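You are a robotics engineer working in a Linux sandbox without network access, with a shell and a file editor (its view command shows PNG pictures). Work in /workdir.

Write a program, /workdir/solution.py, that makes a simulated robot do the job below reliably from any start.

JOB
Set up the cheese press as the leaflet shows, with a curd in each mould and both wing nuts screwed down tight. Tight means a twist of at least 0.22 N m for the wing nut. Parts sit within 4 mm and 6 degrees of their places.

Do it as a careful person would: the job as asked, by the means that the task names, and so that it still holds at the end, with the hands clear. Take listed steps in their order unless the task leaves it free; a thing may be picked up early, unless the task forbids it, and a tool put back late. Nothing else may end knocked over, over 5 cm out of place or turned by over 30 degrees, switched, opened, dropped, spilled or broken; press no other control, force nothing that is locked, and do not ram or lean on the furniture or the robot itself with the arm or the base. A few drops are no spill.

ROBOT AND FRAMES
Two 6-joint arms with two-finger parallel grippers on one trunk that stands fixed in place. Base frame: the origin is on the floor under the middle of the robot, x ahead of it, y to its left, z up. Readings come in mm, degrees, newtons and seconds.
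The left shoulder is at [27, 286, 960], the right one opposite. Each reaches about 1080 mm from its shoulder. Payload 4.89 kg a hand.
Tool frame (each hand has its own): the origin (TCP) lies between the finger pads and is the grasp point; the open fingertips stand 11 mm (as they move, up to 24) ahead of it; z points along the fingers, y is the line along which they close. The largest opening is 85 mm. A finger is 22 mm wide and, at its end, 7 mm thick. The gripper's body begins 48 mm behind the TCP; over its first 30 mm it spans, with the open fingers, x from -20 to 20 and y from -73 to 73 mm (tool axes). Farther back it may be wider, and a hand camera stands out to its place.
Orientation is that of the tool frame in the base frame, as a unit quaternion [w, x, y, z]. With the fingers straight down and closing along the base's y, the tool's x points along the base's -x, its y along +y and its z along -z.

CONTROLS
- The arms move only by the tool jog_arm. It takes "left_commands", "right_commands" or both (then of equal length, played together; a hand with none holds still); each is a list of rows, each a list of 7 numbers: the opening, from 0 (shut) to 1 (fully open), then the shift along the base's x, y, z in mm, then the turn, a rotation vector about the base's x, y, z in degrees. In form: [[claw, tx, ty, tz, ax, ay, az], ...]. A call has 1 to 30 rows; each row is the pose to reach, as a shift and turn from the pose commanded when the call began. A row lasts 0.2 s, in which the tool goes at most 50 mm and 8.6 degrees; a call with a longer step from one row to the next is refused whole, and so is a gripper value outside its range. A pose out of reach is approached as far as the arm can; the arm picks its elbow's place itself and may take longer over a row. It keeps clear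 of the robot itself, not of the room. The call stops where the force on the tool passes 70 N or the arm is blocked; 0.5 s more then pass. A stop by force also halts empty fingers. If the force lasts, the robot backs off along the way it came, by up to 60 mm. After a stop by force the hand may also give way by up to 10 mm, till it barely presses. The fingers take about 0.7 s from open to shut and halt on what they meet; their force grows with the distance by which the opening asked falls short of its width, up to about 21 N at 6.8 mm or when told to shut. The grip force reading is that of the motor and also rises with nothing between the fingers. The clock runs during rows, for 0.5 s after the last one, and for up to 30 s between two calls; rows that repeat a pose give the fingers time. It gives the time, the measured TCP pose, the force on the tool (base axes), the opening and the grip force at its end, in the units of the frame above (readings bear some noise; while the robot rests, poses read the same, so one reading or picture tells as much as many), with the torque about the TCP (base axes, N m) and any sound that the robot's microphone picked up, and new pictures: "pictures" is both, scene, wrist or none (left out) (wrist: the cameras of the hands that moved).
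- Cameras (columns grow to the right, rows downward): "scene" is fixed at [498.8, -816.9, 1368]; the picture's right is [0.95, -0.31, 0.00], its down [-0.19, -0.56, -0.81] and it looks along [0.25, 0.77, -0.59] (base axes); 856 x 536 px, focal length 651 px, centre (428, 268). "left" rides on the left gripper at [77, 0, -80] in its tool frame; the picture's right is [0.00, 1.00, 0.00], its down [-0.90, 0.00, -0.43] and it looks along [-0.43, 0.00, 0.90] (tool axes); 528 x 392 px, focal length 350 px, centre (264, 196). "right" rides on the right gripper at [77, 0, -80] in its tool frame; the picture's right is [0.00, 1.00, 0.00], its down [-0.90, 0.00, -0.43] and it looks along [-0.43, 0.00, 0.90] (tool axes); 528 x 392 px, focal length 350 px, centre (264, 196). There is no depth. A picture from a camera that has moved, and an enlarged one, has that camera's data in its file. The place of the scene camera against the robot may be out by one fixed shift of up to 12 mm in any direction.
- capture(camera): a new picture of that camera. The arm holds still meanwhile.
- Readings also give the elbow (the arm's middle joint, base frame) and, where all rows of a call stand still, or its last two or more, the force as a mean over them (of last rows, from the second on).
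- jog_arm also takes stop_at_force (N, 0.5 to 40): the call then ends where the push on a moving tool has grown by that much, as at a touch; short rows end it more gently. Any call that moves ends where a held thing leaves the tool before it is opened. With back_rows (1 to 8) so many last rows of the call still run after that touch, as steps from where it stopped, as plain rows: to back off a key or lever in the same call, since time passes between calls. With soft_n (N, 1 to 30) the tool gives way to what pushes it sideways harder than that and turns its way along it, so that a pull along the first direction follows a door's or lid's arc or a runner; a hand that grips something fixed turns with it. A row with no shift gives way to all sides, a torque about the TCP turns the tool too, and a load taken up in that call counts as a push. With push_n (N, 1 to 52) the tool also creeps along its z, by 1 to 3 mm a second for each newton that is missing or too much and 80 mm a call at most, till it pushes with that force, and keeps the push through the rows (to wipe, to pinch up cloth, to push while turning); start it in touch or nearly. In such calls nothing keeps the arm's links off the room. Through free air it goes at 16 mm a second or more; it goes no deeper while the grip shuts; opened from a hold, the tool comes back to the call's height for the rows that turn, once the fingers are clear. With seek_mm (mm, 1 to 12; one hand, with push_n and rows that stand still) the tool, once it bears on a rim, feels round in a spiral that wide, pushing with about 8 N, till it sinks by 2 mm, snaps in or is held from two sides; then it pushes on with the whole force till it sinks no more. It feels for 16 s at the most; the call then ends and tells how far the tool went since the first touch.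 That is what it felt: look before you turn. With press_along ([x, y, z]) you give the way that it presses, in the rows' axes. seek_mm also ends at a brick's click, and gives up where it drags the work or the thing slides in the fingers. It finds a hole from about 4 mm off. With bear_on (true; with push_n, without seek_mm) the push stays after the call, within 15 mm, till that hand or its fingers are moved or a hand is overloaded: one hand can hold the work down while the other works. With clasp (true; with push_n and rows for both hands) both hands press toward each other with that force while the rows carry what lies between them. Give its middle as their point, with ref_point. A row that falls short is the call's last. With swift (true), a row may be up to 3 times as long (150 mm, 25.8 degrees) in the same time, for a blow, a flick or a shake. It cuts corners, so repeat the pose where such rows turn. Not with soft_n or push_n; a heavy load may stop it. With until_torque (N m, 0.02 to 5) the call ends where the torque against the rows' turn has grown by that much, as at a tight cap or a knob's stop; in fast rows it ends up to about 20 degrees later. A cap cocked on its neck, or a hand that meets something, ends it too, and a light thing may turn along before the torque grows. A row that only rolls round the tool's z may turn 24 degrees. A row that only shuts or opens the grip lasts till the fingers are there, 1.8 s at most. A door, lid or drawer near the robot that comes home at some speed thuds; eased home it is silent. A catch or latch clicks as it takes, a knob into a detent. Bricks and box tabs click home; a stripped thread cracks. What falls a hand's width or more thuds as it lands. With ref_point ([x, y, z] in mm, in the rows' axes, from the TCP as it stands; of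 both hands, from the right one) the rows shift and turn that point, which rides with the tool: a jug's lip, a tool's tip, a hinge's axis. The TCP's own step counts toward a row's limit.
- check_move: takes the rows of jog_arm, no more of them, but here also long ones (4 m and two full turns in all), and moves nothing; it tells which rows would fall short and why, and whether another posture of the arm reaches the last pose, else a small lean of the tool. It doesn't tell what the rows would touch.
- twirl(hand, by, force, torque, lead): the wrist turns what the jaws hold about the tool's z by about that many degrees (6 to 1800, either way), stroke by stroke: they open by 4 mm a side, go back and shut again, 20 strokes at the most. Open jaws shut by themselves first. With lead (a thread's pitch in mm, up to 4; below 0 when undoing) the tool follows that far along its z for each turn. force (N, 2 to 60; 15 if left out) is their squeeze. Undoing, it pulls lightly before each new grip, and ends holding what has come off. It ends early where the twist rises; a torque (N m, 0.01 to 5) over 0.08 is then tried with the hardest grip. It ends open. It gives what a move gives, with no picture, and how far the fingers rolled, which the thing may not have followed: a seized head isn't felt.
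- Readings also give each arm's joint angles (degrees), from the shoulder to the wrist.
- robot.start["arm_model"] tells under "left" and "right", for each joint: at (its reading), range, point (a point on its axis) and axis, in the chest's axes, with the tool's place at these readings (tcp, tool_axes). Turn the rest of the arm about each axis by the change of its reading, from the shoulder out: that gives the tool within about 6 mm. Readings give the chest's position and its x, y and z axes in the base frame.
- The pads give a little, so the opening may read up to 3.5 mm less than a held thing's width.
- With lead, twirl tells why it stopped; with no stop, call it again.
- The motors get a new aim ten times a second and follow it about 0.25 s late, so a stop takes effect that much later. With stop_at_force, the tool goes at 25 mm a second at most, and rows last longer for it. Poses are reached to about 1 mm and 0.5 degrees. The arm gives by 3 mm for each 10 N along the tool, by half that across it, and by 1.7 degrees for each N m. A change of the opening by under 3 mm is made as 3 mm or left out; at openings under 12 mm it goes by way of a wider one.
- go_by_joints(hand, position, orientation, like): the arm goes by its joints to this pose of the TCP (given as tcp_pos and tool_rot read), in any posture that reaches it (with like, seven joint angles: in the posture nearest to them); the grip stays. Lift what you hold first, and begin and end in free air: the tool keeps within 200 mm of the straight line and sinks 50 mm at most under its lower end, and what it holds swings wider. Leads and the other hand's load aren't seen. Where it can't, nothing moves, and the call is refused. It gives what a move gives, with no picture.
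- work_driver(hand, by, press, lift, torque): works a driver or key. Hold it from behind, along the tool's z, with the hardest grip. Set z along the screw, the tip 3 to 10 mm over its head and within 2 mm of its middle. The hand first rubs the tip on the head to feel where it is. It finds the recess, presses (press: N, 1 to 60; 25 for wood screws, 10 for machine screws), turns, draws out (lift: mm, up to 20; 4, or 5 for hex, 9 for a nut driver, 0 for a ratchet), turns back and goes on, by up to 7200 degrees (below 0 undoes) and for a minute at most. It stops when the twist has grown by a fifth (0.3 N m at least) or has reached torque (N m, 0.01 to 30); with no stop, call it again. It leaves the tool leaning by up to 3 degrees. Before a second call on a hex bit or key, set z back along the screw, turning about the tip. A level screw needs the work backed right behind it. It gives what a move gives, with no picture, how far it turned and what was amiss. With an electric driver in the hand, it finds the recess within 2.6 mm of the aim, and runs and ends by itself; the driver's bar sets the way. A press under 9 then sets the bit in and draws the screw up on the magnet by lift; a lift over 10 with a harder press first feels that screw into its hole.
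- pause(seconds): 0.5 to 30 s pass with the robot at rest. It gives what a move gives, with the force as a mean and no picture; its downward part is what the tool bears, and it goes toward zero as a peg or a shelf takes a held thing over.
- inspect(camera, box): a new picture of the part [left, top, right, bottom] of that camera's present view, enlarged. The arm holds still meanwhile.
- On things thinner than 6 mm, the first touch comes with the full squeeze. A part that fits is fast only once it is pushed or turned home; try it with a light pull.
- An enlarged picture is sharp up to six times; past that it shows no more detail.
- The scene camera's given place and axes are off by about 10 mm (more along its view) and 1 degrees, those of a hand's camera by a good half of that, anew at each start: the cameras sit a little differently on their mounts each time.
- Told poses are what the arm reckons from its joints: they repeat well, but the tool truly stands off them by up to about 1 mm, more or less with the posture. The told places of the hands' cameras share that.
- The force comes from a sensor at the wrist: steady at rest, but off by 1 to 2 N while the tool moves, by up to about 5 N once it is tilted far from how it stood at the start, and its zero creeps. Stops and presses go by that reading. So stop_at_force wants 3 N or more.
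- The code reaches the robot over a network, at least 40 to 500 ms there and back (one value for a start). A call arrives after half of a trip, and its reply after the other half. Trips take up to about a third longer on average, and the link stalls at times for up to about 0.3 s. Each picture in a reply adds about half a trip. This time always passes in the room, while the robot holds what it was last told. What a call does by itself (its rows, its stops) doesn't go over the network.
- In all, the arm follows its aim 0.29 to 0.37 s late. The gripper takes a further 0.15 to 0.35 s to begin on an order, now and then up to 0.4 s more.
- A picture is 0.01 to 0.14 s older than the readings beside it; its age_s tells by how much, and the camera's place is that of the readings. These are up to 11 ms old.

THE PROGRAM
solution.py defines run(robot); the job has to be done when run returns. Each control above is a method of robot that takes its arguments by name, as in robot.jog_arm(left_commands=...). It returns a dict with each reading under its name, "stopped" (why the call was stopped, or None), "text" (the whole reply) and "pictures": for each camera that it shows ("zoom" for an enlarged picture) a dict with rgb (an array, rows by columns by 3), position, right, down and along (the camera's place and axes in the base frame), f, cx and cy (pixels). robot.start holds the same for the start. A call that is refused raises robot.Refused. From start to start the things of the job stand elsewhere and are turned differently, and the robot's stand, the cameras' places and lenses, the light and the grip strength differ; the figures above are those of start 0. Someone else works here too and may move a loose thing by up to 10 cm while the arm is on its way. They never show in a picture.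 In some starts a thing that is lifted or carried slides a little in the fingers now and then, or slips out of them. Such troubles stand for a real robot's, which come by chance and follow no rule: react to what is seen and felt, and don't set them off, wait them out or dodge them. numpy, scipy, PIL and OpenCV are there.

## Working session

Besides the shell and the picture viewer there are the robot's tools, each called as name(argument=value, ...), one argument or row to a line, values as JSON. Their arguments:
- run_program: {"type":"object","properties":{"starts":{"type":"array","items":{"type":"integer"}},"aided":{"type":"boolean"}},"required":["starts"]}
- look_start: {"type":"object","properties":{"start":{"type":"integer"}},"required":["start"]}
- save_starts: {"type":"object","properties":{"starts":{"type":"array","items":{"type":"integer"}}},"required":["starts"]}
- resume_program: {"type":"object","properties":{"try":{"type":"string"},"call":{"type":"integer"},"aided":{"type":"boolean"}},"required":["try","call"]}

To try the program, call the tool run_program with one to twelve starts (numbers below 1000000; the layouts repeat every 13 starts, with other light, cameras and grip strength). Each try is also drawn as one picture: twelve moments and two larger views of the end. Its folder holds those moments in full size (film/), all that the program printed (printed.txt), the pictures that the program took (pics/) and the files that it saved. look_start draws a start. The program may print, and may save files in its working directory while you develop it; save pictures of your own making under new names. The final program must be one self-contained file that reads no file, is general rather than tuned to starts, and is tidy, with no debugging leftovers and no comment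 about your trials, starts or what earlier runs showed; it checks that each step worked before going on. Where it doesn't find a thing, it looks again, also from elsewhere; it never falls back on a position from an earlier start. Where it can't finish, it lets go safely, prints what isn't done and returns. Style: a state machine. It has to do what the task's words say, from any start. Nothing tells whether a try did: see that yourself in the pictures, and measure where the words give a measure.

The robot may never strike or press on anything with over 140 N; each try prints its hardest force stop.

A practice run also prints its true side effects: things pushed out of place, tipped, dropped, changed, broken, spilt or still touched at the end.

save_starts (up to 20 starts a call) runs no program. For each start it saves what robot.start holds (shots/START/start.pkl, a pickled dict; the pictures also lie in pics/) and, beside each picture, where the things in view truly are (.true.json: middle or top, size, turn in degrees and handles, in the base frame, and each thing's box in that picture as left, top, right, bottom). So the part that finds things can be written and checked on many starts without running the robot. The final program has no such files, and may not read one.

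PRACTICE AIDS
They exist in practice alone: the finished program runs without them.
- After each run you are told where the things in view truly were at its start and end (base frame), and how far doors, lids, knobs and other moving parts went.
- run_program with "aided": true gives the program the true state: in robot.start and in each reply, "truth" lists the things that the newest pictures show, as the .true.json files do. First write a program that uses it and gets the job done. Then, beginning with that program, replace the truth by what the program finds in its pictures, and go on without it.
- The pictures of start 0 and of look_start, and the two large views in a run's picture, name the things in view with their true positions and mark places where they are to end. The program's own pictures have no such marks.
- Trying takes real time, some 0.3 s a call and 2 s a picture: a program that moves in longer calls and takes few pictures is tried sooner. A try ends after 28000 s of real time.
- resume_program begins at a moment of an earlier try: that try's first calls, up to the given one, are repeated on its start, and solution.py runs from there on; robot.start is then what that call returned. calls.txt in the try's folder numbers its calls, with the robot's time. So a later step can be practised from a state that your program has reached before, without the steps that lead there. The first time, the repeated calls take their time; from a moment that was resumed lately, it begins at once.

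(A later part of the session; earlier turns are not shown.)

```bash
cd /workdir/dev; wc -l *.py; cat build.sh; cat h_job.py
```

```text
   156 a_geom.py
   329 b_shape.py
    31 base0.py
   104 c_kind.py
   267 d_view.py
     8 dv.py
   183 e_scene.py
   195 f_plan.py
    91 g_arm.py
   498 h_job.py
    13 mont.py
    21 p1.py
    26 t1.py
    52 t2.py
    29 t3.py
    35 t4.py
    22 t5.py
    28 t6.py
    12 t7.py
    35 t8.py
   104 x_dbg.py
    35 x_id.py
   116 x_id_old.py
    46 x_rec.py
  2436 total
#!/bin/bash
# build.sh [final | run call]
cd /workdir/dev
cat a_geom.py b_shape.py c_kind.py d_view.py e_scene.py f_plan.py g_arm.py h_job.py > ../solution.py
if [ "$1" != final ]; then cat x_dbg.py >> ../solution.py; if [ -n "$1" ]; then echo "RESUME=('$1',$2)" >> ../solution.py; else echo "RESUME=None" >> ../solution.py; fi; fi


# ---------------------------------------------------------------- the job

LIKELY_HEIGHT = 742.0
CLOSE_REACHES = (3.0, 2.0, 1.3, 0.8, 0.6)
TIGHT = 0.32
PITCH = 1.25


class Seat:
    """A place in the press: its kind of part, x and height on the base, and how far the part sinks past the rim."""

    def __init__(self, kind, x, z, depth, most_lean):
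        self.kind, self.x, self.z, self.depth, self.most_lean = kind, x, z, depth, most_lean
        self.thing = None


def seats_in_order():
    pockets, posts = (-POCKET_X, POCKET_X), (-POST_X, POST_X)
    return ([Seat(PAN, 0, 30, 4, 42)] + [Seat(MOULD, x, 33, 14, 22) for x in pockets]
            + [Seat(CURD, x, 33, 58, 22) for x in pockets] + [Seat(FOLLOWER, x, 81, 10, 32) for x in pockets]
            + [Seat(WOODEN_BAR, 0, 119, 75, 15)] + [Seat(SPRING, x, 133, 61, 22) for x in posts]
            + [Seat(RED_BAR, 0, 163, 31, 15)] + [Seat(NUT, x, 182, 12, 22) for x in posts])


class Job:
    """The state machine. Each state is a method that returns the next one."""

    def __init__(self, robot):
        self.robot, self.arms = robot, [Arm(robot, "left"), Arm(robot, "right")]
        self.scene, self.seats = None, seats_in_order()
        self.thing = self.seat = self.site = self.grasp = self.sight = None
        self.handlings, self.troubles, self.searches, self.tight = 0, 0, 0, []

    def run(self):
        state = self.survey
        while state:
            try:
                state = state()
            except (Trouble, self.robot.Refused) as trouble:
                print("Trouble:", trouble)
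                self.troubles += 1
                state = self.recover if self.troubles < 30 else None

    @property
    def base(self):
        return self.scene.all(BASE)[0]

    def placed(self):
        return [seat.thing for seat in self.seats if seat.thing]

    def loose(self, kind):
        return [thing for thing in self.scene.all(kind) if thing not in self.placed()]

    def nearest_arm(self, things):
        middle = np.mean([thing.middle for thing in things], axis=0)
        return min(self.arms, key=lambda arm: np.linalg.norm(middle - arm.kinematics.root))

    # -------------------------------------------------------------- moving and looking

    def travel(self, arm, goal, opening=None):
        """Takes a hand to a pose, with what it holds, after the other one has got out of the way."""
        for other in self.arms:
            if other is not arm and not other.parked:
                other.follow(route(self.scene, other, other.home, hand_balls(other.width), step=45))
        if self.grasp:
            balls = np.vstack([hand_balls(self.grasp.width), self.thing.kind.balls(self.grasp.held)])
            arm.follow(route(self.scene, arm, goal, balls, [self.thing], 25))
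        else:
            arm.asked = FULL_OPENING if opening is None else opening
            arm.follow(route(self.scene, arm, goal, hand_balls(max(arm.asked, arm.width)), step=45))

    def overview(self, arm, target, yaw, lean=0.0):
        """A picture of the target from high above, the hand leaning outward as far as its reach demands."""
        outward = np.cross(unit((target - arm.kinematics.root) * (1, 1, 0)), Z)
        tools = hand_pose((0, 0, 0), yaw, np.arange(lean, 45, 3)[:, None] * outward)
        cameras = tools @ MOUNT
        tools = shifted(tools, target - cameras[:, :3, 3] - 400 * cameras[:, :3, 2])
        tools[:, 2, 3] = np.maximum(tools[:, 2, 3], target[2] + 270)
        goal = tools[np.argmax(np.minimum(arm.kinematics.spare(tools), 10))]
        if self.scene:
            self.travel(arm, goal)
        else:
            arm.move(goal, 45)
        return arm.look()

    def sweep(self, turn_by=0.0):
        """Pictures of the whole board and what is round it."""
        views = []
        for arm in sorted(self.arms, key=lambda arm: arm.parked):
            for x, y, yaw, lean in ((270, -40, 0, 0), (290, 60, -80, 10), (40, 90, -85, 15), (20, -30, 0, 0), (60, 20, 65, 10),
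                                    (270, 50, 80, 10)):
                target = apply(self.scene.board.place, (-arm.sign * x, y, BOARD_THICKNESS))
                views.append(self.overview(arm, target, arm.sign * yaw + turn_by, lean))
        return views

    def close_look(self, thing, unlike=()):
        """Brings the better placed camera before a thing. Returns its arm."""
        options = [(*viewpoint(self.scene, arm, thing.middle, 270, unlike), arm) for arm in self.arms]
        near = self.nearest_arm([thing])
        cost, tool, arm = min(options, key=lambda o: o[0] + 2 * (o[2] is not near) + 1.5 * o[2].parked)
        if not np.isfinite(cost):
            raise Trouble(f"no view of the {thing.kind.name}")
        self.travel(arm, tool)
        return arm

    def measure(self, thing, views, slack=None, reaches=CLOSE_REACHES):
        """Fits a known thing anew. Returns how far it has moved, or inf where it doesn't show."""
        if slack is None:
            slack = (6, 6, 0.7, 0.1, 0.1, 8) if tilt(thing.place) < 1 else (6, 6, 2, 4, 4, 8)
        seen = self.scene.refine(thing.kind, thing.place, views, reaches, slack, [thing])
        if seen.score < LEAST_SCORE:
            return np.inf
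        moved = np.linalg.norm(seen.middle - thing.middle)
        thing.place = seen.place
        return moved

    def check_others(self, view):
        """Forgets loose things that are gone from where the picture should plainly show them."""
        for thing in list(self.scene.things):
            if thing.kind not in (BASE, LEAFLET) and thing not in self.placed():
                shape, blockers = thing.kind.shape, self.scene.solids([thing])
                unhidden = len(shape.outline(apply(inverse(thing.place), view.eye))[0])
                if len(view.outline(shape, thing.place, blockers)[0]) > 0.8 * unhidden:
                    seen = self.scene.refine(thing.kind, thing.place, [view], (3, 2, 1.5), (4, 4, 1, 2, 2, 5), [thing])
                    if seen.score < 0.3:
                        self.scene.things.remove(thing)
                        self.lost.append(thing)

    # -------------------------------------------------------------- states

    def survey(self):
        """Finds the board and the base, calibrates the hand cameras, and finds the parts."""
        views, self.lost = [], []
        for arm in self.arms:
            own = [self.overview(arm, np.array([790, arm.sign * 260, LIKELY_HEIGHT]), arm.sign * yaw) for yaw in (-30, 30)]
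            arm.camera.balance(own)
            views += own
            if arm is self.arms[0]:
                arm.move(arm.home, 45)
        board = rough_board(views, LIKELY_HEIGHT)
        if board is None:
            raise Trouble("the board is not in sight")
        self.scene = Scene(board)
        views += self.sweep()
        for arm in self.arms:
            own = [view for view in views if view.camera is arm.camera]
            arm.camera.balance(own)
            calibrate_on_fingers(arm.camera, own)
        self.scene.board.place = rough_board(views, LIKELY_HEIGHT)
        if not self.scene.settle(views):
            self.scene = None
            raise Trouble("the base is not in sight")
        self.find_missing(views)
        return self.choose

    def find_missing(self, views, near=None, kinds=PARTS):
        for kind in kinds:
            for margin in (0, 130) if kind is WOODEN_BAR else (130,):
                wanted = kind.count - len(self.scene.all(kind))
                for thing in self.scene.search(kind, views, wanted, margin, near) if wanted else ():
                    self.scene.set_top_outward(thing)

    def seek(self):
        """Looks for what is missing: first round where it was, then all over, each time from elsewhere."""
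        while self.lost:
            thing = self.lost.pop()
            spot = np.r_[thing.middle[:2], self.scene.table + BOARD_THICKNESS]
            arm = self.nearest_arm([thing])
            views = [self.overview(arm, spot, heading(spot - arm.kinematics.root) + yaw) for yaw in (-75, 0, 75)]
            self.find_missing(views, spot, [thing.kind])
        if any(len(self.scene.all(kind)) < kind.count for kind in PARTS):
            self.searches += 1
            self.find_missing(self.sweep((0, 30, -30)[self.searches % 3]))
        return self.choose

    def choose(self):
        """Picks the next thing to move: the base and what is in its way, then the parts in the leaflet's order."""
        self.thing = self.seat = self.site = None
        missing = any(len(self.scene.all(kind)) < kind.count for kind in PARTS)
        if self.lost or (missing and self.searches < 3):
            return self.seek
        if self.handlings > 45:
            return self.finish
        empty = [seat for seat in self.seats if not seat.thing]
        if len(empty) == len(self.seats):
            self.thing = self.plan_site()
            if self.thing:
                return self.locate
        if not empty:
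            return self.screw_down
        if not self.loose(empty[0].kind):
            return self.finish
        arm = self.nearest_arm(self.loose(empty[0].kind))
        self.seat = max((seat for seat in empty if seat.kind is empty[0].kind),
                        key=lambda seat: np.linalg.norm(apply(self.base.place, (seat.x, 0, 0)) - arm.kinematics.root))
        self.thing = min(self.loose(self.seat.kind), key=lambda t: tilt(t.place) + np.linalg.norm(t.middle - self.base.middle) / 10)
        return self.locate

    def plan_site(self):
        """Chooses where the base is to stand. Returns what has to be moved for that, or None."""
        loose = [thing for thing in self.scene.things if thing.kind in PARTS]
        post_arm, pocket_arm = (self.nearest_arm(self.scene.all(kind) or loose) for kind in (NUT, MOULD))
        places, costs = base_sites(self.scene, post_arm, pocket_arm)
        if np.isfinite(costs[0]):
            return None
        places, costs = places[np.isfinite(costs)], costs[np.isfinite(costs)]
        gaps = np.array([gaps_to_base(places, apply(thing.place, thing.kind.balls(np.eye(4))[:, :3])) for thing in loose])
        costs += np.sum(np.maximum(45 - gaps, 0) / 15 + 20 * (gaps < 10), axis=0)
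        costs += 100 * (gaps_to_base(places, apply(self.scene.board.place, BOARD.surface)) < 10)
        best = np.argmin(costs)
        self.site = places[best]
        return loose[np.argmin(gaps[:, best])] if gaps[:, best].min() < 10 else self.base

    def locate(self):
        """Takes a close look at the thing, and a second one if it doesn't stand level."""
        thing = self.thing
        arm = self.close_look(thing)
        self.check_others(arm.look())
        if self.lost:
            return self.choose
        self.sight = [arm.zoom(apply(thing.place, thing.kind.hull))]
        if tilt(thing.place) > 1:
            arm = self.close_look(thing, [self.sight[0].place[:3, 2]])
            self.sight.append(arm.zoom(apply(thing.place, thing.kind.hull)))
        if self.measure(thing, self.sight) > 8:
            return self.forget
        self.scene.level(thing)
        return self.take

    def forget(self):
        """The thing is not where it was thought to be."""
        print(f"The {self.thing.kind.name} is not where it was.")
        if self.thing.kind is BASE:
            self.scene = None
            return self.survey
        self.scene.things.remove(self.thing)
        self.lost.append(self.thing)
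        return self.choose

    def goal(self, seat):
        """Where a part belongs: on the base, in the pan or in a mould, each as last seen."""
        host = {MOULD: PAN, CURD: MOULD, FOLLOWER: MOULD}.get(seat.kind)
        goal = self.base.place @ pose(position=(seat.x, 0, seat.z))
        for other in self.seats:
            if other.kind is host and other.x in (0, seat.x):
                return shifted(goal, (other.thing.place[:3, 3] - apply(self.base.place, (other.x, 0, 0))) * (1, 1, 0)), other.thing
        return goal, None

    def final_placing(self, grasp):
        """Cost and tool pose for putting the thing straight where it belongs."""
        kind = self.thing.kind
        if kind is BASE:
            return best_placing(self.scene, grasp, self.thing, self.site @ kind.spins, most_lean=20)
        if not self.seat:
            return np.inf, None
        spins = MOULD.spins if kind is NUT else kind.spins
        floor = self.base.place[2, 3] + self.seat.z + self.seat.depth + 2.5 if kind is CURD else -np.inf
        return best_placing(self.scene, grasp, self.thing, self.goal(self.seat)[0] @ spins, 0.0,
                            self.seat.depth + 8, floor, self.seat.most_lean)

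    def spots(self, arms):
        reserved = [] if self.site is None else Thing(BASE, self.site).solids()
        return free_spots(self.scene, arms, self.thing, reserved)

    def plan_grasp(self):
        """The best grasp that takes the thing to its place or, failing that, to a better one on the board."""
        options = [grasp for arm in self.arms for grasp in grasps(self.scene, arm, self.thing)]
        for grasp in options:
            grasp.cost += 1.5 * grasp.arm.parked
        options.sort(key=lambda grasp: grasp.cost)
        spots = {arm: self.spots([arm]) for arm in self.arms}
        for placing in (self.final_placing, lambda g: best_setting_down(self.scene, g, self.thing, spots[g.arm])):
            best, least = None, np.inf
            for grasp in options:
                cost = grasp.cost + placing(grasp)[0] if grasp.cost < least else np.inf
                if cost < least:
                    best, least = grasp, cost
            if best:
                return best
        raise Trouble(f"no way to take the {self.thing.kind.name}")

    def take(self):
        """Grips the thing and lifts it."""
        self.handlings += 1
        thing, grasp = self.thing, self.plan_grasp()
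        arm, before = grasp.arm, thing.place
        self.travel(arm, backed(grasp.tool, BACK_OFF), grasp.opening)
        view = arm.zoom(apply(thing.place, thing.kind.hull))
        if self.scene.refine(thing.kind, before, [view], CLOSE_REACHES, (2, 2, 1, 2, 2, 3), [thing]).score < 0.3:
            return self.forget
        self.measure(thing, [v for v in self.sight if v.camera is arm.camera] + [view])
        tool = shifted(grasp.tool, thing.middle - apply(before, thing.kind.middle))
        left = arm.feel(tool, 5)
        if left is not None and left > 2.5:
            arm.move(backed(tool, BACK_OFF))
            raise Trouble(f"the fingers met something on their way round the {thing.kind.name}")
        arm.set_fingers(grasp.width - 2.5 if thing.kind is CURD else 0)
        if not -6 < arm.width - grasp.width < 3:
            arm.set_fingers(max(arm.width + 8, grasp.opening))
            arm.move(backed(tool, BACK_OFF))
            raise Trouble(f"the fingers did not shut on the {thing.kind.name}")
        self.grasp = grasp
        arm.move(shifted(arm.tool, (15 if thing.kind is BASE else 25) * Z), 6)
        return self.carry

    def measure_held(self, view):
        """Finds how the thing sits in the fingers; it may have slid or turned."""
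        grasp, kind, tool = self.grasp, self.thing.kind, view.tool
        if grasp.arm.width < grasp.width - 6:
            raise Trouble(f"the {kind.name} has left the fingers")
        expected, pinch = tool @ grasp.held, apply(tool, (0, 0, pad_tip(grasp.width) - 7))
        shifts = grid(np.arange(-12, 13, 1.5), [0], np.arange(-6, 19, 1.5)) @ tool[:3, :3].T
        guesses = []
        for pitch in (-20, -10, 0, 10, 20):
            place = turned_about(expected, pitch * tool[:3, 1], pinch)
            edges, seen = view.edge_match(kind.shape, place, shifts, 1.2)
            scores = edges / (seen + 0.1)
            guesses.append((scores.max(), shifted(place, shifts[np.argmax(scores)])))
        loose = 5 if kind is NUT else 1.2
        fits = [fit(kind.shape, guess, [view], (4, 0.7, 4, loose, 5, loose), CLOSE_REACHES[1:], (), tool[:3, :3])
                for guess in (expected, max(guesses, key=lambda g: g[0])[1])]
        best = fits[1] if fits[1].support > fits[0].support + 0.06 else fits[0]
        if best.support < 0.35:
            raise Trouble(f"the {kind.name} doesn't show in the fingers")
        grasp.held, self.thing.place = inverse(tool) @ best.place, best.place

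    def look_at_held(self, also=np.zeros((0, 3))):
        arm = self.grasp.arm
        view = arm.zoom(np.vstack([apply(arm.tool @ self.grasp.held, self.thing.kind.hull), also]), 15)
        self.measure_held(view)
        return view

    def carry(self):
        """Sees how the thing is held and decides where it can go."""
        self.look_at_held()
        cost, tool = self.final_placing(self.grasp)
        if not np.isfinite(cost):
            return self.set_aside
        if self.thing.kind is BASE:
            return self.set_down(tool)
        self.travel(self.grasp.arm, shifted(tool, (self.seat.z + self.seat.depth + 8 + self.base.place[2, 3] - (tool @ self.grasp.held)[2, 3]) * Z))
        return self.fit_in

    def set_aside(self):
        """Puts the thing on a free spot of the board, from where it can be taken in a better way."""
        arm = self.grasp.arm
        user = self.nearest_arm([self.base] + self.loose(self.thing.kind))
        cost, tool = best_setting_down(self.scene, self.grasp, self.thing, self.spots([arm, user]) or self.spots([arm]))
        if not np.isfinite(cost):
            raise Trouble(f"no place to put the {self.thing.kind.name}")
        return self.set_down(tool)

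    def set_down(self, tool):
        thing, grasp, arm = self.thing, self.grasp, self.grasp.arm
        self.travel(arm, shifted(tool, 20 * Z))
        thing.place = arm.tool @ grasp.held
        gap = self.scene.gap(thing.kind, thing.place, leave_out=thing)[0]
        arm.feel(shifted(arm.tool, -(gap + 6) * Z), 6 if thing.kind is BASE else 3, 9)
        self.let_go()
        self.scene.level(thing, 40)
        arm.move(backed(arm.tool, BACK_OFF))
        return self.check_set_down

    def let_go(self):
        arm = self.grasp.arm
        self.thing.place = arm.tool @ self.grasp.held
        arm.set_fingers(self.grasp.opening)
        self.grasp = None

    def check_set_down(self):
        """Sees where the thing has come to stand."""
        thing = self.thing
        arm = self.close_look(thing)
        views = [arm.zoom(apply(thing.place, thing.kind.hull), 25)]
        if thing.kind is BASE:
            arm = self.close_look(thing, [views[0].place[:3, 2]])
            views.append(arm.zoom(apply(thing.place, thing.kind.hull), 25))
        if self.measure(thing, views, reaches=(8, 6, 4) + CLOSE_REACHES) > 20:
            return self.forget
        return self.choose

    def aim(self):
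        """Measures the held part and its seat in one picture. Returns the tool pose that seats the part."""
        seat, grasp, arm = self.seat, self.grasp, self.grasp.arm
        self.thing.place = arm.tool @ grasp.held
        before = self.base.place
        if self.measure(self.base, [arm.look()], (3, 3, 0.05, 0.02, 0.02, 1.5)) < np.inf:
            for thing in self.placed():
                thing.place = self.base.place @ inverse(before) @ thing.place
        goal, host = self.goal(seat)
        if seat.z > 100:
            posts = [self.base.place @ pose(position=(x, 0, 0)) for x in ((seat.x,) if seat.x else (-POST_X, POST_X))]
            post = min(posts, key=lambda place: apart(place, arm.tool @ MOUNT))
            view = self.look_at_held(apply(post, POST.hull))
            found = fit(POST.shape, post, [view], (1.5, 1.5, 0.05, 0.02, 0.02, 0.02), CLOSE_REACHES[1:], self.thing.solids())
            if found.support > 0.5 and found.count > 15:
                goal = shifted(goal, found.place[:3, 3] - post[:3, 3])
        else:
            view = self.look_at_held(apply(goal, MOULD.hull))
            if host:
                self.measure(host, [view], (1.5, 1.5, 0.05, 0.02, 0.02, 1), CLOSE_REACHES[1:])
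                goal = self.goal(seat)[0]
        place = self.thing.place
        upright = turn(shortest_turn(place[:3, 2], Z)) @ place[:3, :3]
        if seat.kind.round or seat.kind is NUT:
            goal = pose(upright, goal[:3, 3])
        elif upright[:, 0] @ goal[:3, 0] < 0:
            goal = goal @ pose(turn(180 * Z))
        return goal @ inverse(grasp.held)

    def fit_in(self):
        """Lines the part up over its seat, lowers it until it rests, and lets go."""
        seat, grasp, arm = self.seat, self.grasp, self.grasp.arm
        for attempt in range(3):
            for _ in range(3):
                tool = self.aim()
                over = shifted(tool, (seat.depth + 6) * Z)
                far = arm.miss(over) > 7
                if far and not np.isfinite(rate(arm, tool[None], [over[None]], grasp.balls - (0, 0, 0, 3), self.scene.obstacles([self.thing] + self.placed()))[0]):
                    return self.set_aside
                arm.move(over, 5)
                if not far:
                    break
            if seat.kind is CURD:
                lowest = apply(tool, grasp.balls[:, :3])[:, 2].min()
                drop = max(self.base.place[2, 3] + seat.z + seat.depth + 2.5 - lowest, 0)
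                left = arm.feel(shifted(tool, drop * Z), 5)
                seated = left is None or left < 15
            else:
                left = arm.feel(shifted(tool, -3 * Z), 5, 6)
                seated = left is None or left < 3 + min(0.45 * seat.depth, 4)
            if seated:
                self.let_go()
                arm.move(backed(arm.tool, BACK_OFF + 10))
                self.thing.place = tool @ grasp.held
                self.sight = arm
                return self.check_fitted
            print(f"The {seat.kind.name} stuck {left:.1f} mm over its seat.")
            arm.move(over, 5)
        return self.set_aside

    def check_fitted(self):
        """Looks whether the part sits where it belongs."""
        thing, goal = self.thing, self.thing.place
        view = self.sight.zoom(apply(thing.place, thing.kind.hull))
        moved = self.measure(thing, [view], (2, 2, 2, 1.5, 1.5, 2))
        print(f"The {thing.kind.name} is in, {moved:.1f} mm off.")
        thing.place = pose(goal[:3, :3] if thing.kind.round else turn(shortest_turn(thing.place[:3, 2], Z)) @ thing.place[:3, :3], np.r_[thing.place[:2, 3], goal[2, 3]])
        self.seat.thing = thing
        return self.choose

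    def wing_grip(self, arm, nut):
        """The upright tool pose that takes a nut by its wing tips with the wrist wound back, and the turn left to it."""
        tools = hand_pose(apply(nut.place, (0, 0, 13 + pad_tip(42))), heading(nut.place[:3, 0]) + np.array([90, -90]))
        rolls = arm.kinematics.solve(tools)[1]
        best = np.argmin(np.where(rolls > -160, rolls, np.inf))
        return tools[best], min(180.0, 160 - rolls[best])

    def screw(self, nut, limit):
        arm = self.nearest_arm([nut]) if all(a.parked for a in self.arms) else [a for a in self.arms if not a.parked][0]
        tool, angle = self.wing_grip(arm, nut)
        self.travel(arm, shifted(tool, 35 * Z), 56)
        self.measure(nut, [arm.zoom(apply(nut.place, NUT.hull))], (2, 2, 3, 0.3, 0.3, 10))
        arm.feel(self.wing_grip(arm, nut)[0], 5)
        for stroke in range(30):
            self.measure(nut, [arm.zoom(apply(nut.place, NUT.hull))], (1, 1, 2, 0.3, 0.3, 10))
            tool, angle = self.wing_grip(arm, nut)
            if arm.miss(tool) > 1.2:
                arm.move(tool)
            zero = arm.torque[2]
            arm.set_fingers(0)
            held = inverse(arm.tool) @ nut.place
            stopped = arm.roll(angle, 15, PITCH * angle / 360 + 0.8, until_torque=limit)
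            print(stroke, 'z', (inverse(self.base.place) @ nut.place)[:3, 3].round(1), 'twist', round(arm.torque[2] - zero, 2), arm.force, arm.width, stopped and stopped[:90])
            nut.place = flat_pose(*nut.place[:3, 3], heading((arm.tool @ held)[:3, 0]))
            arm.set_fingers(56)
            if stopped:
                break
            tool = self.wing_grip(arm, nut)[0]
            arm.roll(arm.kinematics.solve(tool)[1] - arm.kinematics.solve(arm.tool)[1], 23)
        arm.move(shifted(arm.tool, 40 * Z))

    def screw_down(self):
        for seat in self.seats[-2:]:
            self.screw(seat.thing, 0.15)
        return self.finish

    def recover(self):
        return None

    def finish(self):
        return None


def run(robot):
    Job(robot).run()
```

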